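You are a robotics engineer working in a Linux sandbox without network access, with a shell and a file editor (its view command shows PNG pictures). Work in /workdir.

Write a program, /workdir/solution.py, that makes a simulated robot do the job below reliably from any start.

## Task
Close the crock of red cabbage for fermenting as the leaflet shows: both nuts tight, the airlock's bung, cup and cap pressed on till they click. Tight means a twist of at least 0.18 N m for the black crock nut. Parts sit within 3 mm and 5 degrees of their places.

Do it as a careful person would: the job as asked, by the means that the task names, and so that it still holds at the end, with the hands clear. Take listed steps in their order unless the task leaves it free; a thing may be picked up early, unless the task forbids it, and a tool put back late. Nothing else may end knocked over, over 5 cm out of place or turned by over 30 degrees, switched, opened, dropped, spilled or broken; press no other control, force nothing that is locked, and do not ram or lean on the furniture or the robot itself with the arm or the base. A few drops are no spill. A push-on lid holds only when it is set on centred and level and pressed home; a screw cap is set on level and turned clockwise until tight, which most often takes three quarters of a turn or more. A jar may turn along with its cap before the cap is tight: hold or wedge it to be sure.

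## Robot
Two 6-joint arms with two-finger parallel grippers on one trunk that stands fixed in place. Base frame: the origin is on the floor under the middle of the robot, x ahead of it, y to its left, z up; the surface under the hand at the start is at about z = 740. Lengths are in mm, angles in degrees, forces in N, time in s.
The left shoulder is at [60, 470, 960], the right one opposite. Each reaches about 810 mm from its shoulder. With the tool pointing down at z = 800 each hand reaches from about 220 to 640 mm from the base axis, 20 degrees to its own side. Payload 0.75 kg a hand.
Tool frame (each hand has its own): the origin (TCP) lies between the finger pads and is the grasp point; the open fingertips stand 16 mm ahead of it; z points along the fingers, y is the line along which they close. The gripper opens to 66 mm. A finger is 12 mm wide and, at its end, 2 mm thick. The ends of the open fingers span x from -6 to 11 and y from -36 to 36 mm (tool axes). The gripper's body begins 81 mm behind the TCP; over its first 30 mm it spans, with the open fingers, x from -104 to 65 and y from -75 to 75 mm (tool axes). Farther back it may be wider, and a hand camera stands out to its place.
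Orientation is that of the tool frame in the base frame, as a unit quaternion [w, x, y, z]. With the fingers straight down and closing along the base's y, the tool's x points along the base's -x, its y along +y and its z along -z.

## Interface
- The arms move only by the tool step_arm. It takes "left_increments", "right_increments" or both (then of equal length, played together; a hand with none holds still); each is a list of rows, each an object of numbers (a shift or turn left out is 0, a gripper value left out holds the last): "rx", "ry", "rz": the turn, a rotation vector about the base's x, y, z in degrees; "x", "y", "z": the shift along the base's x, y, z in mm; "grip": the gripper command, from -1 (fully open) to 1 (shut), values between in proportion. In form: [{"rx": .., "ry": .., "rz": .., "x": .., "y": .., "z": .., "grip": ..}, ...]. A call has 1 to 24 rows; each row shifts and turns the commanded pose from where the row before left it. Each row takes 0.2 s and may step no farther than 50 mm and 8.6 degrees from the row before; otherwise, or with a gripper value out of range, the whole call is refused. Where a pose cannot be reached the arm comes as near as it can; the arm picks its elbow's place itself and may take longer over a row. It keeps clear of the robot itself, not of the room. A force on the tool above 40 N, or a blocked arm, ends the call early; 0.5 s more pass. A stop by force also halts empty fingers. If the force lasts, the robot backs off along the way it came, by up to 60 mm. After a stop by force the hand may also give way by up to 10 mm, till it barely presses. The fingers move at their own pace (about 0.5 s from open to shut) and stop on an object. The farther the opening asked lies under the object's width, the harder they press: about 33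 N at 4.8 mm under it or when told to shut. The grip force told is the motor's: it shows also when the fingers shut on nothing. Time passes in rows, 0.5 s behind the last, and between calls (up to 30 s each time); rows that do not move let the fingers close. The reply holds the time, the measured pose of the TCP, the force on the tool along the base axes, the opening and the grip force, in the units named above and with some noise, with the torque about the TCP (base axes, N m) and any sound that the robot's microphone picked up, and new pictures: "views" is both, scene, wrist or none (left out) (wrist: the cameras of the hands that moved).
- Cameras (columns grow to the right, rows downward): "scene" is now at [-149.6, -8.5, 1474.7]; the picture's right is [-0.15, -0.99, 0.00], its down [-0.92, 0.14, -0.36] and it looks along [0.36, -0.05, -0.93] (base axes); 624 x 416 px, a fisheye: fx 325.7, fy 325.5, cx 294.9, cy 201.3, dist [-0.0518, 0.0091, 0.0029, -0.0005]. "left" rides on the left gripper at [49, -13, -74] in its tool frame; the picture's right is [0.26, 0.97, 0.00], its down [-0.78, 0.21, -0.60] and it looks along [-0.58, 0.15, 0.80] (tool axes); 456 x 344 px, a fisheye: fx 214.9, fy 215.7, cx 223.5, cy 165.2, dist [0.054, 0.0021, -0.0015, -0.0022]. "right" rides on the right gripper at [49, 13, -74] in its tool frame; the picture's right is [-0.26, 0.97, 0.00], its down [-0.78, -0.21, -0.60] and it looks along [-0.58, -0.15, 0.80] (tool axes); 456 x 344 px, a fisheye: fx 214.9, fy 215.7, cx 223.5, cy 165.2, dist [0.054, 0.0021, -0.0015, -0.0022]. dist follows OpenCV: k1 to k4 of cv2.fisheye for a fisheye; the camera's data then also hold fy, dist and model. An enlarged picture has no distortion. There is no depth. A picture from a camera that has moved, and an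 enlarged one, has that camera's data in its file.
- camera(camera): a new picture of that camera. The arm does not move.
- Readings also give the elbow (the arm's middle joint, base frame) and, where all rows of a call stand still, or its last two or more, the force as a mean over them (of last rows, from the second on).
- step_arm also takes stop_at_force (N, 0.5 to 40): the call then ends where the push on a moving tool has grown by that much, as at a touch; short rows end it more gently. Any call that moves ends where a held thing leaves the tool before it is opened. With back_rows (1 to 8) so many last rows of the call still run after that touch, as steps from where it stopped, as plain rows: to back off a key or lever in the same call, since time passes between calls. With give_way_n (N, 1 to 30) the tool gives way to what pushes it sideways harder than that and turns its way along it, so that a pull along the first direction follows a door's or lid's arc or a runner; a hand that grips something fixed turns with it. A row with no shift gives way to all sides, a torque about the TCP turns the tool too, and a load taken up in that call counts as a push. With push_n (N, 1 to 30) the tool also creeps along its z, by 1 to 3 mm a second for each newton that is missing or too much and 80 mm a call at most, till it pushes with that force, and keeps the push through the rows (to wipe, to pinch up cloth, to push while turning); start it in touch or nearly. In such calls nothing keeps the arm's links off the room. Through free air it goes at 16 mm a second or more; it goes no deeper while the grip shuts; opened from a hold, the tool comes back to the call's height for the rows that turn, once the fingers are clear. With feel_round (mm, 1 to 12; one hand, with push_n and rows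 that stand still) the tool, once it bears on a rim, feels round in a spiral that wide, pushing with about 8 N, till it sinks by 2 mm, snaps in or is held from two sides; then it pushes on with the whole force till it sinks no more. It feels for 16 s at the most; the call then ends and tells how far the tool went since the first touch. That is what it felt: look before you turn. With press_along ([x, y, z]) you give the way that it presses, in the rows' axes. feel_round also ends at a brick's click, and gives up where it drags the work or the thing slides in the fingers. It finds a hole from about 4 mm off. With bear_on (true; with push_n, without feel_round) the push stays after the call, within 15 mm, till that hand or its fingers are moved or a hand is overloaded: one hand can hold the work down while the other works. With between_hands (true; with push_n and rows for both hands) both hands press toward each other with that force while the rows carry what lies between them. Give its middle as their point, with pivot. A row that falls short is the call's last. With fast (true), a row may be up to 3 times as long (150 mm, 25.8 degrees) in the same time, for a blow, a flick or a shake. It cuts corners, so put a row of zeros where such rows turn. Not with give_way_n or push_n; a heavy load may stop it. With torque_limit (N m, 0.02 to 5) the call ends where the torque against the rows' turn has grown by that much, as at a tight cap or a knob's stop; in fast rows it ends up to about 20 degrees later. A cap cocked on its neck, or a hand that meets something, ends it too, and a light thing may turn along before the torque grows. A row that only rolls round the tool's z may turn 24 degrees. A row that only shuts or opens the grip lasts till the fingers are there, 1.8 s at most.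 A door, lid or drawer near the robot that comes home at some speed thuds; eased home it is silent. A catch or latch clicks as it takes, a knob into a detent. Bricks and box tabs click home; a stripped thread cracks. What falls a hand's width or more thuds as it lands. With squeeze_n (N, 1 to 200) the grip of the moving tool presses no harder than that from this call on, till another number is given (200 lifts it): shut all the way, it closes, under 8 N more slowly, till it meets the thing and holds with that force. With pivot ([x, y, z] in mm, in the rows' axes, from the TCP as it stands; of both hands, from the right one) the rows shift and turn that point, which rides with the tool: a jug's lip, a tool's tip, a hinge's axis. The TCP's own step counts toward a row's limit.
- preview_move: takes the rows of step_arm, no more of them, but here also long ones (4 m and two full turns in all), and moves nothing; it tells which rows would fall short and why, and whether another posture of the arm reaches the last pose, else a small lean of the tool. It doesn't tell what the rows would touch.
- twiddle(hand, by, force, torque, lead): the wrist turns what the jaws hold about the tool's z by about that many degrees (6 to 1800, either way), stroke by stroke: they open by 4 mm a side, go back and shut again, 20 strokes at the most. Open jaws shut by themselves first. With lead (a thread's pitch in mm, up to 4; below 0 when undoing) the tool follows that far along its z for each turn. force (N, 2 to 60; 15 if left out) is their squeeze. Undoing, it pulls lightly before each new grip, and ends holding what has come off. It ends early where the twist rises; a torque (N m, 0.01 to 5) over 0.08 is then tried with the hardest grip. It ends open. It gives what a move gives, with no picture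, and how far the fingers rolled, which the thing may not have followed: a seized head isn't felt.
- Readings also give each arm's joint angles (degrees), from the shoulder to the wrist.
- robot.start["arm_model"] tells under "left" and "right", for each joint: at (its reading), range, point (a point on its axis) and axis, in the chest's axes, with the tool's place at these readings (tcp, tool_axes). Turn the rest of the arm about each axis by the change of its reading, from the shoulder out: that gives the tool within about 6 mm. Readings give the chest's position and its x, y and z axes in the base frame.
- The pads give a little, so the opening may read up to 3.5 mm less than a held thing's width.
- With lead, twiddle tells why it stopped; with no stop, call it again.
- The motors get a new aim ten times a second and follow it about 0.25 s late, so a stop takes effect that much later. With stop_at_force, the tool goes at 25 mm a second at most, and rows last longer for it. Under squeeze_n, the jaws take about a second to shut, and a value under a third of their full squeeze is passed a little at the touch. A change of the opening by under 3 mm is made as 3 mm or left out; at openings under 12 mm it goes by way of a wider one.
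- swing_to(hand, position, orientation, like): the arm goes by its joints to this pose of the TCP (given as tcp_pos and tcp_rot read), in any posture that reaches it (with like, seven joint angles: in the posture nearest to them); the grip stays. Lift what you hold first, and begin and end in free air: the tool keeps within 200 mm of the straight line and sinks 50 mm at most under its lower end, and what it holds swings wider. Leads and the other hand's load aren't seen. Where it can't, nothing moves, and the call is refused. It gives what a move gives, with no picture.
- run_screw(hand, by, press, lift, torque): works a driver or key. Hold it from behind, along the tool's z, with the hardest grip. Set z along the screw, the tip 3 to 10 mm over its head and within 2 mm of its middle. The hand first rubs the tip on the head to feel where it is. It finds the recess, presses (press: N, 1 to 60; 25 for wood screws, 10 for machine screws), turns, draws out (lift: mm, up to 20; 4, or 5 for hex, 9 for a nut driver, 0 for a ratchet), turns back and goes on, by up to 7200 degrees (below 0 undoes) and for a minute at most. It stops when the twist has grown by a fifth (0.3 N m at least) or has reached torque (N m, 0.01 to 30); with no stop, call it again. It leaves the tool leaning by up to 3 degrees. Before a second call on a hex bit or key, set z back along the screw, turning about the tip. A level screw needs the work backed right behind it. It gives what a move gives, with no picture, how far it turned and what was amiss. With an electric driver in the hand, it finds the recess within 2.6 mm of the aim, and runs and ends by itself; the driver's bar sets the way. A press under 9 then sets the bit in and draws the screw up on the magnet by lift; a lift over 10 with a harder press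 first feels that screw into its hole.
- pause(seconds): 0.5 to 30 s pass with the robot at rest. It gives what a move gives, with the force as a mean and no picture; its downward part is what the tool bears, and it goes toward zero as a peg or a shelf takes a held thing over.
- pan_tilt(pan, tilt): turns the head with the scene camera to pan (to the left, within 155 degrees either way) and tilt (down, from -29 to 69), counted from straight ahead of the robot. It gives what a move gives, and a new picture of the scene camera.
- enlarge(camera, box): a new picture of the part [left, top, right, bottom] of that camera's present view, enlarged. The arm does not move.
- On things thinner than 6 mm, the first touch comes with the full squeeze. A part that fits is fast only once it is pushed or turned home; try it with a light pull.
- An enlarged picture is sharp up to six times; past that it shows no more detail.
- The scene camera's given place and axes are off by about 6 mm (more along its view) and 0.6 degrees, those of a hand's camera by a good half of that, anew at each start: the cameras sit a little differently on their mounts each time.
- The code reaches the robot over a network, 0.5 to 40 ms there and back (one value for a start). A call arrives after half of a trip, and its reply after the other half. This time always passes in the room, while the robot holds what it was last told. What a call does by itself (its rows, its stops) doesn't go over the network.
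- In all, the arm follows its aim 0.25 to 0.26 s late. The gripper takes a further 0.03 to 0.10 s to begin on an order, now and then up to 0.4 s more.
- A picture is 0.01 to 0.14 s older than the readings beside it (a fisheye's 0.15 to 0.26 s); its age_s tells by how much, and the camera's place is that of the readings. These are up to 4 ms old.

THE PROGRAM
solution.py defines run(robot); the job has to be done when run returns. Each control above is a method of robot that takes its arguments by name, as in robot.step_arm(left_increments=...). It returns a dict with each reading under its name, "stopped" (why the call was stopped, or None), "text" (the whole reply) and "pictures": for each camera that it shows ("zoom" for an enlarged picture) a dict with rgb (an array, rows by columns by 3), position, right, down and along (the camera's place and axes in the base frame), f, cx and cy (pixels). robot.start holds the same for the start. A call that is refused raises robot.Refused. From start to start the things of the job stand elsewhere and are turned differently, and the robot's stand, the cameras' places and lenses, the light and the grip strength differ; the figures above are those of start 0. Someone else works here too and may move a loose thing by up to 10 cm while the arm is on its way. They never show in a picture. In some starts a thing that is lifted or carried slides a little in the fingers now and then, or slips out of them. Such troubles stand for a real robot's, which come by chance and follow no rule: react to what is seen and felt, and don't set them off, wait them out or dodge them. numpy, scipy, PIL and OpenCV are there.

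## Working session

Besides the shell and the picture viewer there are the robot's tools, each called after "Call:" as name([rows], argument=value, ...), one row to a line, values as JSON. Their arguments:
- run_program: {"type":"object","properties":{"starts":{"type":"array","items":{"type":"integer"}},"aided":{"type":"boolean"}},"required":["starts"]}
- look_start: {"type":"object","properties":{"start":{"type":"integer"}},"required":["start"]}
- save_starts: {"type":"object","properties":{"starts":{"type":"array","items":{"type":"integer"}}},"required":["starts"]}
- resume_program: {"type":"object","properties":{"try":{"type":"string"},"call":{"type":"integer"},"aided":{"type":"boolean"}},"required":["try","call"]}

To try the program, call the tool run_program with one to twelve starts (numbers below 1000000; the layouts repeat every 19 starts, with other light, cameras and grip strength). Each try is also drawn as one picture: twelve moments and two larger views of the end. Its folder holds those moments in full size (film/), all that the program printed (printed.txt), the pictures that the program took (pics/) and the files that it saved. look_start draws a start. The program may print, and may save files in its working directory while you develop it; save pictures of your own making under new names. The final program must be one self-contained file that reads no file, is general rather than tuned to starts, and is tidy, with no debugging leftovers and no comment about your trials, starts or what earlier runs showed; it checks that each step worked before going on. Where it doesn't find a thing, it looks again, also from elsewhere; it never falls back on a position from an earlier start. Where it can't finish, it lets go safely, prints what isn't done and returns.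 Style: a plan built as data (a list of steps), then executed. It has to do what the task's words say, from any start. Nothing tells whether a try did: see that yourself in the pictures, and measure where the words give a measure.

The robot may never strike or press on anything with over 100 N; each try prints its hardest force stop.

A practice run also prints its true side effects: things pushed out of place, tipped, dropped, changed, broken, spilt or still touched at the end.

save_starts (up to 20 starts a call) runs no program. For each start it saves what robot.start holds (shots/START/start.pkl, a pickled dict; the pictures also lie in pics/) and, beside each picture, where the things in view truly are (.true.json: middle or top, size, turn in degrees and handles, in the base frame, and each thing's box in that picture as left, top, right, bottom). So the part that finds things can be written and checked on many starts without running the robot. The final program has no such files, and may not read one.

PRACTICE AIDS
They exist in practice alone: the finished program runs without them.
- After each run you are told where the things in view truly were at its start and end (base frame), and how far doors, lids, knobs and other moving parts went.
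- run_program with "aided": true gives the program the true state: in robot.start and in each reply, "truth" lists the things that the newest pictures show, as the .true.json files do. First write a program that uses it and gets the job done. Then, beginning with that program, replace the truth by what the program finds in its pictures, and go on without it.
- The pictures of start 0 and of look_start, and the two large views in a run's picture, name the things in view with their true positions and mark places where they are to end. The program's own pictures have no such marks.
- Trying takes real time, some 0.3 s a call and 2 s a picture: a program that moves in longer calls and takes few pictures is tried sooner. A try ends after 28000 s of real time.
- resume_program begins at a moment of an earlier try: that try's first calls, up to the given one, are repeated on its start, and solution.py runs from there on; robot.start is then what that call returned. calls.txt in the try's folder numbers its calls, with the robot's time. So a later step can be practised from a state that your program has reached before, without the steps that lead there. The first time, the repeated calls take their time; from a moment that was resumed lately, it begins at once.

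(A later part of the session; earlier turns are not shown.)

```bash
cd /workdir; ls; wc -l parts/*.py src/*.py; cat build.py; cat src/wrap.py
```

```text
build.py
cmdlog.py
dev.py
lg.py
mont.py
moved.py
off.py
old
parts
pics
py
runs
shots
solution.py
src
start0
sub.py
t1.py
t2.py
t3.py
t4.py
tmp
   151 parts/a_geom.py
   207 parts/b_shapes.py
   173 parts/c_vision.py
   177 parts/d_belief.py
   203 parts/e_sight.py
   243 parts/f_arm.py
   100 parts/g_choose.py
   112 parts/g_wind.py
   296 parts/h_work.py
    15 parts/z_run.py
    42 src/e1.py
    49 src/e2.py
    34 src/e3.py
    29 src/e4.py
    23 src/e5.py
     7 src/e6.py
    23 src/kin.py
    37 src/shapes.py
   230 src/vis.py
   127 src/wrap.py
     4 src/x1.py
    14 src/x2.py
    50 src/x3.py
     5 src/x4.py
    18 src/x5.py
  2369 total
#!/usr/bin/env python3
"""build.py [final] [exp=src/x.py] [state=runs/../state.pkl] [quiet]"""
import sys,glob,zlib,base64,pickle
A=dict((a.split('=')+[1])[:2] for a in sys.argv[1:])
s=''.join(open(f).read() for f in sorted(glob.glob('/workdir/parts/*.py')))
if 'final' in A: s=''.join(l for l in s.splitlines(True) if '#DEV' not in l)
else:
    raw=pickle.dumps([pickle.load(open(f,'rb')) for f in A['state'].split(',')]) if 'state' in A else None
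    s+='\n\nVERBOSE=%r\nCALL0=%d\nSTATE=%r\n'%(int(A.get('v',0)),0,base64.b64encode(zlib.compress(raw)) if raw else None)
    s+=open('/workdir/src/wrap.py').read()
    if 'exp' in A: s+='\n'+open(A['exp']).read()
compile(s,'solution.py','exec');open('/workdir/solution.py','w').write(s);print(len(s.splitlines()),'lines')


# ======================= development only
import pickle, base64, zlib, time, traceback
np.set_printoptions(precision=2, suppress=True, linewidth=200)
class Spy:
    def __init__(s, robot):
        s.r, s.start, s.Refused, s.n, s.truth, s.log, s.where, s.busy = robot, robot.start, robot.Refused, CALL0, {}, [], {}, ''
    def __getattr__(s, name):
        if name.startswith('__'): raise AttributeError(name)
        def call(**k):
            if name != 'enlarge': flush()
            r = getattr(s.r, name)(**k); s.n += 1
            for t in r.get('truth') or []: s.truth[(t['name'], t['centre'][1] > 1e9)] = (s.n, t)
            if r.get('truth'): s.last_truth = r['truth']
            for t in r.get('truth') or []:
                nm = t['name'].split()[-1]
                if nm != 'nut' and 'yaw' in t:
                    o = s.where.get(nm)
                    if o and nm != getattr(s, 'busy', '') and norm(np.subtract(o[1], t['centre'])) > 3.5: print('   MOVED %s %s -> %s between %d and %d' % (nm, o[1], t['centre'], o[0], s.n))
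                    s.where[nm] = (s.n, t['centre'])
            s.log.append((s.n, name, k, {a: b for a, b in r.items() if a != 'pictures'}))
            if name not in ('enlarge', 'camera', 'pan_tilt'):
                extra = [l for l in r['text'].split('\n') if not any(l.startswith(p) for p in ('t:', 'left_', 'right_', 'chest', 'head pan', 'truth', 'left joints allow', 'right joints allow'))]
                if any(e.strip() for e in extra): print('   [%d %s] %s' % (s.n, name, ' | '.join(extra)[:400]))
            return r
        return call
_observe, _picture = Sight.observe, Sight.picture
SHOWN = {'pic': None}
DUMP = ('cup', 'cap', 'float')
def plain(o):
    if isinstance(o, (Lathe, Block, Placed, Picture)): return {'__c': type(o).__name__, **{k: plain(v.astype(np.uint8) if k == 'rgb' else {} if k == 'slopes' else v) for k, v in o.__dict__.items() if k != 'shown'}}
    return type(o)(map(plain, o)) if type(o) in (list, tuple) else o
def unplain(o):
    if isinstance(o, dict) and '__c' in o:
        x = object.__new__(globals()[o['__c']]); x.__dict__.update({k: v.astype(np.float32) if k == 'rgb' else unplain(v) for k, v in o.items()}); return x
    return type(o)(map(unplain, o)) if type(o) in (list, tuple) else o
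def dumps_fit(args): return pickle.dumps(plain(args))
def flush():
    for S in OPENED:
        if S['tag']:
            cv2.imwrite('v%04d_%s.jpg' % (S['n'], S['cam']), S['im'][..., ::-1], [1, 88])
            if VERBOSE: print('   v%04d %s %s' % (S['n'], S['cam'], ' '.join(S['tag'])))
    OPENED.clear()
OPENED = []
def picture(self, camera, X, margin=6):
    pic = _picture(self, camera, X, margin)
    if pic is not None: pic.shown = dict(n=self.robot.n, cam=camera, tag=[], im=pic.rgb.astype(np.uint8)); OPENED.append(pic.shown)
    return pic
def observe(self, pic, camera, thing, *a):
    where = thing.seen_from(self.cameras[camera])[0]
    ok = _observe(self, pic, camera, thing, *a)
    if pic is not None and hasattr(pic, 'shown'):
        SHOWN = pic.shown
        fit = self.last_fit
        if thing.name in DUMP and fit.quality > GOOD_FIT and camera != 'scene' and not (len(a) > 1 and a[1]):
            np.savez_compressed('fit_%04d_%s.npz' % (SHOWN['n'], thing.name[:4]), x=np.frombuffer(dumps_fit((pic, thing.seen_from(self.cameras[camera])[0], self.in_the_way(camera, thing, False))), np.uint8))
        if a and a[0] is not None and 0.1 < fit.quality < GOOD_FIT and hasattr(self, 'last_args'):
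            np.savez_compressed('fail_%04d_%s.npz' % (SHOWN['n'], thing.name[:4]), x=np.frombuffer(dumps_fit(self.last_args), np.uint8))
        SHOWN['tag'].append('%s:%.2f' % (thing.name[:3], fit.quality) + ('(%.1f,%.1f)' % (norm(fit.nudge[:3]), norm(fit.nudge[3:])) if fit.quality > GOOD_FIT else ''))
        if fit.outline is not None:
            at = where @ nudge(fit.nudge); w = fit.outline.match(at, 1.5)[1]
            for p, k in zip(pic.pixel(carry(at, fit.outline.X)), w):
                cv2.circle(SHOWN['im'], (int(p[0] * 16), int(p[1] * 16)), 14, (0, 255, 255) if k > .3 else (255, 0, 255), -1, cv2.LINE_AA, 4)
    return ok
Sight.observe, Sight.picture = observe, picture
def versus(job, *names):
    out = []
    for t in getattr(job.robot, 'last_truth', []):
        k = t['name'].split()[-1]
        ths = [th for th in job.sight.known() if th.name.split()[-1] == k and (not names or th.name in names)]
        if k == 'leaflet': continue
        if not ths:
            if not names: out.append(k + ' UNKNOWN')
            continue
        th = min(ths, key=lambda th: norm(th.centre - t['centre']))
        if names and k == 'nut' and norm(th.centre - t['centre']) > 40: continue
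        out.append('%s %s t%.0f/%.0f' % (k, (th.centre - t['centre']).round(0).astype(int).tolist(), th.tilt, t['tilt']) + (' @%s %s' % (t['centre'], t['foot_top_z']) if names else ''))
    if out: print('   vs truth:', '; '.join(out))
def traced(cls, name, after=None):
    old = getattr(cls, name)
    def new(self, *a, **k):
        print('>> %d %s %s' % (self.robot.n, name, ' '.join(getattr(x, 'name', None) or getattr(x, 'side', None) or getattr(x, 'thing', '') for x in a if isinstance(x, (Thing, Arm, Step)))))
        if name in SAVE_AT: save(self, a, name); self.robot.where.pop(self.robot.busy, 0); self.robot.busy = a[0].thing
        try: return old(self, *a, **k)
        finally:
            flush()
            if after: after(self, *a)
    setattr(cls, name, new)
def state(job):
    fr = [{k: v for k, v in f.__dict__.items() if k in ('local', 'errors', 'read', 'load', 'known', 'index')} for f in job.sight.belief.frames]
    F = job.sight.belief.frames
    return dict(n=job.robot.n, P=job.sight.belief.P, fr=fr, par=[F.index(f.parent) if getattr(f, 'parent', None) is not None else None for f in F],
                table=job.sight.table, mounts=job.sight.mounts, widths=job.sight.widths,
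                lenses={c: {**{k: v for k, v in l.items() if k != 'rgb'}, 'shape': np.shape(l['rgb'])} for c, l in job.sight.lenses.items()},
                arms={s: dict(aim=a.aim, droop=a.droop, held=a.held and a.held.name) for s, a in job.arms.items()},
                job={k: v for k, v in job.__dict__.items() if k not in ('robot', 'sight', 'things', 'arms', 'winder')})
def save(job, a, name):
    pickle.dump(state(job), open('state_%04d_%s.pkl' % (job.robot.n, name), 'wb'))
def restore(robot):
    SS = pickle.loads(zlib.decompress(base64.b64decode(STATE)))
    if 'left_tcp_pos' not in robot.start: robot.start = {k: v for k, v in robot.pause(seconds=.5).items() if k != 'pictures'}
    S = min(SS, key=lambda S: sum(norm(S['fr'][i]['read'][:3, 3] - robot.start[s + '_tcp_pos']) for i, s in ((0, 'left'), (2, 'right'))))
    robot.n += S['n']
    robot.start = {**robot.start, 'pictures': {c: {**l, 'rgb': np.zeros(l['shape'], np.uint8)} for c, l in S['lenses'].items()}}
    job = Job(robot); W = job.sight; F = W.belief.frames
    W.belief.P, W.table, W.mounts, W.widths = S['P'], S['table'], S['mounts'], S['widths']
    for f, d, p in zip(F, S['fr'], S['par']):
        f.__dict__.update(d)
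        if isinstance(f, HandFrame): f.absorb(0)
        else: f.parent = None if p is None else F[p]
    for s, a in job.arms.items():
        d = S['arms'][s]; a.aim, a.held = d['aim'], d['held'] and job.things[d['held']]; a.droop = d.get('droop', a.droop)
    job.__dict__.update(S['job'])
    return job
SAVE_AT = ('carry_out',)
traced(Job, 'survey', lambda job, *a: VERBOSE and versus(job))
traced(Job, 'pick', lambda job, arm, thing, *a: versus(job, thing.name))
for name in ('check', 'leave'): traced(Job, name, lambda job, arm, step, *a: versus(job, step.thing, step.onto))
for name in ('carry_out', 'set_down', 'recover', 'calibrate'): traced(Job, name)
traced(Job, 'withdraw', lambda job: (job.survey(), save(job, 0, 'end')))
_run = run
def run(robot):
    spy = Spy(robot)
    try: (experiment if 'experiment' in globals() else _run)(spy)
    except Exception: print(traceback.format_exc()[-1200:])
    print('CPU %.0f s' % time.process_time()); flush(); pickle.dump(spy.log, open('log.pkl', 'wb'))
```

```bash
cd /workdir; cat parts/a_geom.py parts/b_shapes.py
```

```text
"""Closes the crock of red cabbage as its leaflet shows.

Known shapes are fitted to the edges in the pictures. One Kalman filter holds where the things are and how far
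the arms and cameras truly lie from their readings. Lengths are in mm, angles in degrees, forces in N.
"""
import re
from collections import namedtuple
from itertools import product

import cv2
import numpy as np
from numpy.linalg import inv, norm
from scipy.interpolate import interp1d
from scipy.spatial import ConvexHull
from scipy.spatial.transform import Rotation

TABLE = 740.0
SIDES = {'left': 1, 'right': -1}


class Trouble(Exception):
    """A step went wrong in a way that another try may mend."""


# ---------------------------------------------------------------- Poses (4 x 4 matrices)

def unit(v):
    return v / np.maximum(norm(v, axis=-1, keepdims=True), 1e-12)


def pose(R=np.eye(3), p=(0, 0, 0)):
    T = np.eye(4)
    T[:3, :3], T[:3, 3] = R, p
    return T


def shift(x=0., y=0., z=0.):
    return pose(p=(x, y, z))


def turn(axis, angle):
    c, s = np.cos(np.radians(angle)), np.sin(np.radians(angle))
    i, j = {'x': (1, 2), 'y': (2, 0), 'z': (0, 1)}[axis]
    T = np.eye(4)
    T[i, i], T[i, j], T[j, i], T[j, j] = c, -s, s, c
    return T


def carry(T, X):
    return np.asarray(X, float) @ T[:3, :3].T + T[:3, 3]


def nudge(d):
    """The motion with shift d[:3] and rotation vector d[3:]."""
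    return pose(cv2.Rodrigues(np.radians(d[3:6]))[0], d[:3])


def difference(A, B):
    """Shift and rotation vector from A to B, in the base's axes."""
    return np.r_[B[:3, 3] - A[:3, 3], Rotation.from_matrix(B[:3, :3] @ A[:3, :3].T).as_rotvec(degrees=True)]


def displaced(A, d):
    return pose(nudge(d)[:3, :3] @ A[:3, :3], A[:3, 3] + d[:3])


def between(A, B, share):
    return displaced(A, difference(A, B) * share)


def passed_on(T):
    """Maps a nudge of a frame to the nudge of another frame that rides on it at T."""
    back = T[:3, :3].T
    return np.block([[back, back @ np.radians(np.cross(np.eye(3), T[:3, 3]).T)], [np.zeros((3, 3)), back]])


def angle(a, b):
    return np.degrees(np.arccos(np.clip(unit(np.asarray(a, float)) @ unit(np.asarray(b, float)), -1, 1)))


def heading(v):
    return np.degrees(np.arctan2(v[1], v[0]))


def pointing(azimuth, lean):
    """The tool pointing down, then leant so that its fingers point toward the azimuth."""
    return turn('z', azimuth) @ turn('y', 180 - lean)


# ---------------------------------------------------------------- The arm's six joints

LINKS = (('z', (0, 0, 0), 0), ('y', (0, 0, 0), 0), ('y', (59.55, 0, 300), -90),
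         ('x', (300, 0, 0), 0), ('y', (0, 0, 0), 0), ('x', (0, 0, 0), 0))
FLANGE = shift(x=200) @ turn('y', 90)
MASSES = ((1, 0.79, (42, 0, 210)), (2, 0.32, (105, 0, 0)), (3, 0.41, (-50, 0, 0)), (4, 0.12, (47, 0, 0)),
          (5, 0.68, (108, 0, 22)))


def shoulder(side):
    return np.array([60., 470 * SIDES[side], 960])


def links(side, q):
    frames = [shift(*shoulder(side))]
    for (axis, offset, zero), value in zip(LINKS, q):
        frames.append(frames[-1] @ shift(*offset) @ turn(axis, value + zero))
    return frames[1:]


def forward(side, q):
    return links(side, q)[-1] @ FLANGE


def rates(frames, point):
    """How a point of the hand shifts and turns for a degree of each joint (6 x 6, base axes)."""
    axes = np.array([T[:3, 'xyz'.index(link[0])] for T, link in zip(frames, LINKS)])
    return np.c_[np.radians(np.cross(axes, point - np.array([T[:3, 3] for T in frames]))), axes].T


def weight_torques(frames, load):
    torques = np.zeros(6)
    for last, mass, centre in MASSES + ((5, load, (205, 0, 0)),):
        torques[:last + 1] -= 0.562 * mass * rates(frames, carry(frames[last], centre))[2, :last + 1]
    return torques


def joints(side, T):
    """The joint angles for one tool pose or many, elbow up; an elbow of 11.2 is stretched out."""
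    R, upper, crook = T[..., :3, :3], np.hypot(59.55, 300), np.arctan2(59.55, 300)
    w = T[..., :3, 3] - 200 * R[..., 2] - shoulder(side)
    waist, far = np.arctan2(w[..., 1], w[..., 0]), np.clip(norm(w, axis=-1), 10, upper + 300 - 1e-6)
    rise = np.arcsin(w[..., 2] / norm(w, axis=-1)) + np.arccos((upper ** 2 + far ** 2 - 300 ** 2) / (2 * upper * far))
    lift = np.pi / 2 - crook - rise
    elbow = np.pi + crook - np.arccos((upper ** 2 + 300 ** 2 - far ** 2) / (600 * upper))
    forearm = Rotation.from_euler('ZY', np.stack([waist, lift + elbow - np.pi / 2], -1)).as_matrix()
    M = forearm.swapaxes(-1, -2) @ R @ FLANGE[:3, :3].T
    return np.degrees(np.stack([waist, lift, elbow, np.arctan2(M[..., 1, 0], -M[..., 2, 0]),
                                np.arccos(np.clip(M[..., 0, 0], -1, 1)), np.arctan2(M[..., 0, 1], M[..., 0, 2])], -1))


LOWEST = np.array([-100, -70, 27, -125, 14, -160])
HIGHEST = np.array([100, 66, 160, 125, 118, 160])
EASY = np.array([20, 15, 25, 50, 20, 50])


def strain(q):
    """0 for an easy posture, growing toward the joints' limits, infinite past them."""
    room = np.minimum(q - LOWEST, HIGHEST - q) / EASY
    return np.where(room.min(-1) < 0, np.inf, (np.maximum(1 - room, 0) ** 2).sum(-1))


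# ---------------------------------------------------------------- Shapes

# Materials: their colours, and how they stand out from the table in (log brightness, red - green, blue - green).
ANY, WHITE, BLACK, RED, BLUE, WOOD, STONE = range(7)
COLOURS = np.array([[85, 105, 65], [225, 212, 185], [32, 30, 28], [190, 50, 22], [45, 95, 150], [195, 145, 75],
                    [110, 100, 85]])
ON_GREEN = np.array([[0, 0, 0], [1.2, 0, 2], [-1.3, 0, 0], [0, 2.5, 0], [0, -1.8, 2.2], [0.25, 4, -1.5], [0, 4, 4]])


def circle(count, phase=0.):
    a = np.linspace(0, 2 * np.pi, count, endpoint=False) + phase
    return np.c_[np.cos(a), np.sin(a), 0 * a]


def along(a, b, step):
    return np.linspace(a, b, int(np.ceil(norm(b - a) / step)) + 1)


class Lathe:
    """A turned body. The profile (r, z) runs outward, up and inward again; creases are corners seen face on."""

    def __init__(self, profile, look=ANY, creases=(), at=(0, 0), solid=True, drawn=True):
        self.v, self.at = np.array(profile, float), np.array([*at, 0.])
        self.look, self.creases, self.solid, self.drawn = look, creases, solid, drawn
        self.d = np.diff(self.v, axis=0)
        self.n = unit(self.d)[:, ::-1] * [1, -1]

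    def points(self, step):
        rings = np.concatenate([along(a, b, step)[1:] for a, b in zip(self.v, self.v[1:]) if norm(b - a) > 1.2])
        return np.concatenate([circle(int(6.3 * r / step) + 4, z) * r + [0, 0, z] for r, z in rings]) + self.at

    def edges(self, eye, step):
        """Yields the points, tangents, normals and looks of the edges that face the eye."""
        eye = eye - self.at
        for i in range(1, len(self.v) - 1):
            (r, z), n0, n1 = self.v[i], self.n[i - 1], self.n[i]
            out = circle(int(np.clip(6.3 * r / step, 20, 200)), i)
            X, T = out * r + [0, 0, z], out[:, [1, 0, 2]] * [-1, 1, 0]
            N0, N1 = out * n0[0] + [0, 0, n0[1]], out * n1[0] + [0, 0, n1[1]]
            seen0, seen1 = (N0 * (eye - X)).sum(1) > 0, (N1 * (eye - X)).sum(1) > 0
            if n0[0] * n1[1] - n0[1] * n1[0] > 0:
                k = seen0 != seen1
                yield X[k] + self.at, T[k], (N0 + N1)[k], self.look
            if i in self.creases:
                k = seen0 & seen1
                yield X[k] + self.at, T[k], (N0 + N1)[k], ANY
        for (r, z), d, n in zip(self.v, self.d, self.n):
            if n[0] < 0.7 or d[1] < 2.5:
                continue
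            grazing = (r - n[1] * (eye[2] - z) / n[0]) / max(np.hypot(*eye[:2]), 1e-6)
            if abs(grazing) < 0.98:
                count = max(1, int(d[1] / step))
                t = (np.arange(count)[:, None] + 0.5) / count
                for a in np.arctan2(eye[1], eye[0]) + np.arccos(grazing) * np.array([1, -1]):
                    out = np.array([np.cos(a), np.sin(a), 0])
                    T = out * d[0] + [0, 0, d[1]]
                    yield (out * r + [0, 0, z] + t * T + self.at, unit(T) + 0 * t,
                           out * n[0] + [0, 0, n[1]] + 0 * t, self.look)

    def hides(self, X, eye):
        hit = np.zeros(len(X), bool)
        if not self.solid:
            return hit
        D, far, X = unit(eye - X), norm(eye - X, axis=1)[:, None], X - self.at
        dd, xd, xx = [(a[:, :2] * b[:, :2]).sum(1)[:, None] for a, b in ((D, D), (X, D), (X, X))]
        rise = np.where(self.d[:, 1] == 0, 1e-4, self.d[:, 1])
        r0, r1 = self.v[:-1, 0] + self.d[:, 0] / rise * (X[:, 2:] - self.v[:-1, 1]), self.d[:, 0] / rise * D[:, 2:]
        a, b, c = dd - r1 * r1 + 1e-12, xd - r0 * r1, xx - r0 * r0
        square = b * b - a * c
        for sign in (1, -1):
            t = (-b + sign * np.sqrt(np.maximum(square, 0))) / a
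            share = (X[:, 2:] + t * D[:, 2:] - self.v[:-1, 1]) / rise
            hit |= ((square > 0) & (t > 0.5) & (t < far) & (share > 0) & (share < 1)).any(1)
        return hit


class Block:
    """A convex body, given by its corners. Its edges count only beyond a radius."""
    solid = True

    def __init__(self, corners, look=BLACK, beyond=np.inf):
        self.v, self.look, self.beyond, self.drawn = np.array(corners, float), look, beyond, beyond < np.inf
        hull = ConvexHull(self.v)
        self.planes = np.unique(hull.equations.round(6), axis=0)
        self.faces, self.sides = hull.simplices, []
        for f, near in enumerate(hull.neighbors):
            for g in near[near > f]:
                n0, n1 = hull.equations[f, :3], hull.equations[g, :3]
                if n0 @ n1 < 0.99999:
                    i, j = set(hull.simplices[f]) & set(hull.simplices[g])
                    self.sides.append((self.v[i], self.v[j], n0, n1))

    def points(self, step):
        X = np.concatenate([along(p, q, step / 2) for a, b, c in self.v[self.faces]
                            for p, q in np.linspace([a, a], [b, c], int(2 * np.ptp(self.v, axis=0).max() / step) + 2)])
        return np.r_[self.v, X[np.unique((X / step).round(), axis=0, return_index=True)[1]]]

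    def distance(self, X):
        return (X @ self.planes[:, :3].T + self.planes[:, 3]).max(-1)

    def edges(self, eye, step):
        for a, b, n0, n1 in self.sides:
            count = int(norm(b - a) / step)
            if count and (n0 @ (eye - a) > 0) != (n1 @ (eye - a) > 0):
                X = a + (np.arange(count)[:, None] + 0.5) / count * (b - a)
                X = X[norm(X[:, :2], axis=1) >= self.beyond]
                yield X, unit(b - a) + 0 * X, n0 + n1 + 0 * X, self.look

    def hides(self, X, eye):
        gap, rate = X @ self.planes[:, :3].T + self.planes[:, 3], unit(eye - X) @ self.planes[:, :3].T
        t = -gap / np.where(np.abs(rate) < 1e-9, 1e-9, rate)
        enter, leave = np.where(rate < 0, t, 0).max(1), np.where(rate >= 0, t, 1e9).min(1)
        return (leave > enter + 0.05) & (leave > 0.5) & (enter < norm(eye - X, axis=1))


class Placed:
    """A body at the pose T."""

    def __init__(self, body, T):
        self.body, self.T, self.back, self.look, self.drawn = body, T, inv(T), body.look, body.drawn

    def edges(self, eye, step):
        for X, tangents, normals, look in self.body.edges(carry(self.back, eye), step):
            yield carry(self.T, X), tangents @ self.back[:3, :3], normals @ self.back[:3, :3], look

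    def hides(self, X, eye):
        return self.body.hides(carry(self.back, X), carry(self.back, eye))


def box(x, y, z, look=BLACK, beyond=np.inf):
    return Block(list(product(x, y, z)), look, beyond)


def ring(inner, outer, height, chamfer):
    return [(inner, 0), (outer - chamfer, 0), (outer, chamfer), (outer, height - chamfer),
            (outer - chamfer, height), (inner, height), (inner, 0), (inner + 0.1, 0)]


def fingers(width):
    """Both fingers at this opening, in the tool's frame: tip, shank and foot of each."""
    def section(z, sign):
        t = (16 - z) / 61
        return list(product((-1.85 - 21.8 * t, 8.1 + 11.9 * t),
                            sign * (width / 2 + np.array([6 * t, 1.7 + 27.3 * t])), [z]))
    return [body for sign in (1, -1) for body in (
        Block(section(16, sign) + section(-16, sign), beyond=0), Block(section(-15, sign) + section(-47, sign)),
        box((-24, 30), sign * (width / 2 + np.array([5, 30])), (-84, -46)))]


HAND_BODY = [box((-26, 32), (-76, 76), (-114, -81)), box((-105, -55), (-23, 23), (-140, -90)),
             box((-60, 25), (-25, 25), (-145, -110)), box((30, 63), (-25, 25), (-92, -62)),
             box((-24, 24), (-30, 30), (-230, -140))]
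FOREARM = box((0, 300), (-32, 32), (-28, 28))
ROBOT_DECK = box((-300, 180), (-640, 640), (TABLE, 836))

# mark: colour against the table's (log brightness, red - green, blue - green), inner and outer radius and height of a telling patch.
# period: the turn that changes nothing (0: any). rests: the tilts at which it may lie.
# A grip has a width, a depth between the fingertips, heights to choose from, and a distance from the axis.
Grip = namedtuple('Grip', 'width depth heights offset give', defaults=(0, 6))
Kind = namedtuple('Kind', 'shape mark grip mass period rests', defaults=(None, 0.01, 0, (0,)))
STUD = 95.2
KINDS = {
    'leaflet': Kind(
        [Block([(x, y + t, z) for x, (y, z), t in product((-210, 210), ((-97, 76), (51, 333.5)), (0, 1))], WHITE, 0),
         box((-186, 186), (-106, 60), (0, 68), WOOD)],
        ((0.75, 0.17, 0.17), 0, 170, 200), period=360),
    'crock': Kind(
        [Lathe([(0, 0), (70, 0), (73, 3), (73, 92.5)], drawn=False),
         Lathe([(72, 92.5), (77.9, 92.5), (78.1, 92.8), (78.1, 100.5), (77.9, 100.7), (64.7, 100.7), (64.7, 106.2),
                (64.2, 106.7), (61.1, 106.7), (61.05, 106.6), (61.05, 90), (61.05, 50), (0, 50)], WHITE, (10,)),
         *[box((s * 68, s * 106), (-8.5, 8.5), (76.8, 87.5), ANY, 79) for s in (1, -1)],
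         *[Lathe([(3, 87.5), (3, 131.2), (1.8, 132.7), (0, 132.7)], ANY, at=(s * STUD, 0)) for s in (1, -1)]],
        ((0.54, 0.21, 0.05), 61, 78, 102), period=180),
    'lid': Kind(
        [Lathe([(12.2, 0), (76.55, 0), (78, 1.45), (78, 9.55), (76.55, 11), (22.9, 11)], WOOD),
         Lathe([(22.9, 11), (22.9, 27.25), (22.15, 28), (12.2, 28), (12.2, 0)], WOOD, (3,)),
         *[box((s * 70, s * 110), (-13.9, 13.9), (0, 10), WOOD, 79) for s in (1, -1)],
         *[Lathe([(6, 10.05), (3.9, 10.05), (3.9, 0)], ANY, (1,), (s * STUD, 0), False) for s in (1, -1)]],
        ((0.2, 0.37, -0.2), 0, 78, 10), Grip(46, 7, (21,)), 0.15, 180),
    'press': Kind(
        [Lathe(ring(0, 58, 5.07, 0.5)[:6], WHITE), Lathe([(8.9, 5.07), (8.9, 40), (6.9, 42), (0, 42)], WHITE)],
        ((0.58, 0.17, 0.16), 0, 58, 5), Grip(18, 8, (28, 34)), 0.06),
    'gasket': Kind([Lathe(ring(67, 76.9, 8.6, 0.5), RED)], ((-0.25, 0.9, -0.54), 66, 78, 6), Grip(10, 3, (7,), 72), 0.04),
    'weight': Kind([Lathe(ring(10.7, 27, 24, 1.8)[:7], STONE)], ((0.08, 0.18, 0.17), 0, 30, 16), Grip(54, 8, (14,)), 0.12,
                   rests=(0, 90)),
    'cap': Kind([Lathe([(0, 0), (23, 0), (23, 19), (21, 21), (0, 21)], RED)], ((-0.43, 1.47, 0), 0, 25, 14),
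                Grip(46, 7, (13,)), rests=(0, 90)),
    'bung': Kind(
        [Lathe([(5.3, 0), (10.05, 0), (10.4, 0.35), (10.4, 13.1), (16.6, 13.1), (17, 13.5), (17, 23.6), (16.6, 24),
                (5.3, 24), (5.3, 0)], BLUE, (8,))],
        ((-0.09, -0.42, 0.64), 0, 18, 18), Grip(34, 4, (21.5,), give=12), rests=(0, 64, 180)),
    'nut': Kind(
        [Lathe([(3.4, 0), (7.8, 0), (7.8, 5.9), (13.7, 5.9), (14.7, 6.9), (14.7, 17), (13.7, 18), (3.4, 18),
                (3.4, 0)], BLACK, (7,))],
        ((-0.8, 0.21, 0.19), 0, 16, 13), Grip(29.5, 6, (12,)), rests=(0, 90, 180)),
    'float': Kind([Lathe([(0, 0), (11, 0), (11, 35.5), (8.5, 38), (0, 38)], WHITE, (3,))], ((0.52, 0.16, 0.16), 0, 15, 20),
                  Grip(22, 4, (34,)), rests=(0, 90)),
    'cup': Kind(
        [Lathe([(0, 0), (4, 0), (5, 1), (5, 16), (18.9, 16), (18.9, 52.4), (22, 52.4), (22, 54.4), (18.7, 54.4),
                (18.7, 62), (17, 62), (17, 19), (0, 19)], WHITE)],
        ((0.5, 0.11, 0.2), 0, 25, 28), Grip(38, 7, (38, 28)), rests=(0, 85, 180)),
    'holder': Kind([box((-24, 24), (-24, 24), (0, 21), WOOD, 0),
                    Lathe([(8, 21.05), (5.8, 21.05), (5.8, 5)], ANY, (1,), solid=False)],
                   ((0.2, 0.37, -0.2), 0, 28, 14), period=90),
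}
```

```bash
cd /workdir; cat parts/c_vision.py
```

```text
# ---------------------------------------------------------------- Fitting shapes to pictures

def features(rgb):
    total = rgb.sum(-1) + 30
    return np.stack([np.log(total), (rgb[..., 0] - rgb[..., 1]) / total, (rgb[..., 2] - rgb[..., 1]) / total], -1)


def contrasts():
    """The weights for a change of features that tell each material from each other one behind it."""
    gap = features(COLOURS)[:, None] - features(COLOURS)
    weights = gap / np.square([0.3, 0.06, 0.06])
    weights /= (weights * gap).sum(-1, keepdims=True) + 1e-9
    weights[:, ANY], weights[ANY] = ON_GREEN, 0
    return weights


CONTRAST = contrasts()


def strength(change, contrast):
    """How much a change of features, from outside to inside, looks like the edge. With no contrast, any does."""
    signed = np.maximum((change * contrast[:, None]).sum(-1), 0)
    return np.where(contrast.any(1)[:, None], signed, norm(change * [0.9, 2.5, 2.5], axis=-1))


def camera_pose(data):
    axes = np.array([data['right'], data['down'], data['along']]).T
    return pose(Rotation.from_matrix(axes).as_matrix(), data['position'])


def fisheye_pixel(lens, X):
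    off = np.arctan2(norm(X[:, :2], axis=1), X[:, 2])[:, None]
    bent = off * (1 + lens['dist'][0] * off ** 2 + lens['dist'][1] * off ** 4)
    return unit(X[:, :2]) * bent * lens['f'] + [lens['cx'], lens['cy']]


class Picture:
    """An enlarged picture; T is the camera's pose as the robot tells it."""

    def __init__(self, data):
        self.rgb, self.T = np.asarray(data['rgb'], np.float32), camera_pose(data)
        self.f, self.c = data['f'], np.array([data['cx'], data['cy']]) - 0.5
        self.size, self.slopes = np.array(self.rgb.shape[1::-1]), {}

    def slope(self, blur):
        if blur not in self.slopes:
            F = cv2.GaussianBlur(features(cv2.GaussianBlur(self.rgb, (0, 0), 0.8)), (0, 0), blur)
            self.slopes[blur] = [2.5 * blur * np.gradient(F, axis=k) for k in (1, 0)]
        return self.slopes[blur]

    def pixel(self, X):
        return X[..., :2] / np.maximum(X[..., 2:], 1e-3) * self.f + self.c

    def shows(self, uv):
        return ((uv > 3) & (uv < self.size - 4)).all(-1)

    def sample(self, uv, image=None):
        uv = np.clip(uv, -9, 9999).astype(np.float32)
        return cv2.remap(self.rgb if image is None else image, uv[..., 0], uv[..., 1], cv2.INTER_LINEAR,
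                         borderMode=cv2.BORDER_REPLICATE)


class Outline:
    """The edge points of a shape that a picture should show; `where` is the shape's pose in the camera."""

    def __init__(self, pic, shape, where, others):
        eye = inv(where)[:3, 3]
        step = np.clip(7 * norm(eye) / pic.f, 0.8, 12)
        found = [e for body in shape if body.drawn for e in body.edges(eye, step)]
        X, T, N = [np.concatenate([e[i] for e in found] + [np.zeros((0, 3))]) for i in range(3)]
        look = np.concatenate([np.full(len(e[0]), e[3]) for e in found] + [np.zeros(0, int)])
        out = unit(np.cross(T, eye - X))
        out *= np.sign((out * N).sum(1, keepdims=True) + 1e-9)
        P = carry(where, X)
        keep = (P[:, 2] > 15) & pic.shows(pic.pixel(P))
        for body in shape:
            keep[keep] = ~body.hides((X + 0.12 * out)[keep], eye)
        for other, at in others:
            back = inv(at)
            for body in other:
                keep[keep] = ~body.hides(carry(back @ where, (X + 0.3 * out)[keep]), back[:3, 3])
        beyond = (X + 0.7 * out + 300 * unit(X + 0.7 * out - eye))[keep]
        behind = np.full(len(beyond), ANY)
        for other, at in [*others, (shape, where)]:
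            back = inv(at)
            for body in other:
                behind[body.hides(carry(back @ where, beyond), back[:3, 3])] = body.look
        self.pic, self.X, self.uv, self.look = pic, X[keep], pic.pixel(P[keep]), look[keep]
        self.contrast = CONTRAST[self.look, behind]
        self.worth = np.where(self.contrast.any(1), 1, np.where(self.look == ANY, 0.25, 0.1))
        self.t = unit(pic.pixel(carry(where, (X + 0.05 * T)[keep])) - self.uv)
        self.n = self.t[:, ::-1] * [1, -1]
        self.n *= np.sign(((pic.pixel(carry(where, (X + 0.05 * out)[keep])) - self.uv) * self.n).sum(1, keepdims=True))

    def moved(self, where):
        """How far each point moves across its edge (pixels) when the shape stands at `where`."""
        return ((self.pic.pixel(carry(where, self.X)) - self.uv) * self.n).sum(1)

    def rates(self, where):
        return np.array([self.moved(where @ nudge(d)) - self.moved(where) for d in np.eye(6) * 0.01]).T / 0.01

    def score(self, where, nudges, blur):
        """For each of many nudges, how well the edge points would lie on edges."""
        k = np.linspace(0, len(self.X) - 1, min(110, len(self.X))).astype(int)
        R = where[:3, :3] @ Rotation.from_rotvec(nudges[:, 3:], degrees=True).as_matrix()
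        uv = self.pic.pixel(self.X[k] @ R.swapaxes(1, 2) + carry(where, nudges[:, :3])[:, None]).swapaxes(0, 1)
        gx, gy = [self.pic.sample(uv, g) for g in self.pic.slope(blur)]
        power = strength(-gx * self.n[k, :1, None] - gy * self.n[k, 1:, None], self.contrast[k])
        return np.average(np.where(self.pic.shows(uv), power / (power + 0.3), 0.15), 0, self.worth[k])

    def search(self, reach):
        """Finds, across each edge point, up to three likely edges within `reach` pixels."""
        s = np.arange(-reach - 3, reach + 4)
        line = self.uv[:, None] + s[:, None] * self.n[:, None]
        rgb = sum(self.pic.sample(line + k * self.t[:, None]) for k in (-2, -0.7, 0.7, 2)) / 4
        F = features(rgb)
        power = strength(F[:, :-4] + F[:, 1:-3] - F[:, 3:-1] - F[:, 4:], self.contrast) / 2
        sharp = norm(rgb[:, :-4] + 2 * rgb[:, 1:-3] - 2 * rgb[:, 3:-1] - rgb[:, 4:], axis=-1)
        sharp = np.where((self.look == STONE)[:, None], 400 * power, sharp)
        a, b, c = sharp[:, :-2], sharp[:, 1:-1], sharp[:, 2:]
        power = np.where((b > a) & (b >= c) & (b > 12), power[:, 1:-1], 0)
        best = np.argsort(-power, 1)[:, :3]
        rows = np.arange(len(best))[:, None]
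        self.offset = (s[3:-3] + (a - c) / np.minimum(2 * (a - 2 * b + c), -1e-6))[rows, best]
        self.trust = np.clip((power[rows, best] - 0.04) / 0.2, 0, 1)

    def match(self, where, slack):
        """The misses (pixels) to the likeliest edges, and their weights."""
        miss = self.offset - self.moved(where)[:, None]
        weight = self.trust / (1 + (miss / slack) ** 2) ** 2
        rows, best = np.arange(len(miss)), weight.argmax(1)
        return miss[rows, best], weight[rows, best]


Fit = namedtuple('Fit', 'quality nudge info outline')
NO_FIT = Fit(0., np.zeros(6), np.zeros((6, 6)), None)
FEWEST_POINTS = 14


def rough_fit(outline, where, S):
    """A random search, ever finer, for the nudge within the covariance S that puts the outline on edges."""
    A = outline.rates(where)
    spread = np.sqrt(((A @ S) * A).sum(1).max())
    size = np.ptp(outline.uv, axis=0).max()
    draw, root = np.random.default_rng(0), np.linalg.cholesky(S)
    seeds, scale, count = np.zeros((1, 6)), 1.3, int(np.clip(spread ** 2 * 8, 300, 3000))
    while spread * scale > 2:
        blur = float(np.clip(np.round(min(spread * scale / 3, size / 12)), 1.5, 7))
        tried = np.r_[seeds, np.repeat(seeds, count, 0) + draw.normal(size=(len(seeds) * count, 6)) * scale]
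        score = outline.score(where, tried @ root.T, blur) - 0.002 * (tried ** 2).sum(1)
        seeds, scale, count = tried[np.argsort(-score)[:8]], scale * 0.4, 45
    return root @ seeds[0]


def fit_shape(pic, shape, where, S, others=()):
    """Fits a shape whose pose in the camera is `where`, with covariance S. The quality runs from 0 to 1."""
    outline = Outline(pic, shape, where, others)
    if len(outline.X) < FEWEST_POINTS:
        return NO_FIT
    y, prior = rough_fit(outline, where, S), inv(S)
    for reach, slacks in ((9, (5, 3.5, 2.5)), (5, (2.5, 1.8, 1.5, 1.5))):
        outline = Outline(pic, shape, where @ nudge(y), others)
        if len(outline.X) < FEWEST_POINTS:
            return NO_FIT
        outline.search(reach)
        A = outline.rates(where @ nudge(y))
        for slack in slacks:
            miss, weight = outline.match(where @ nudge(y), slack)
            info = A.T @ (A * weight[:, None])
            y = y + np.linalg.solve(info + prior, A.T @ (weight * miss) - prior @ y)
    return Fit(weight @ outline.worth / (outline.worth.sum() + 3), y, info, outline)
```

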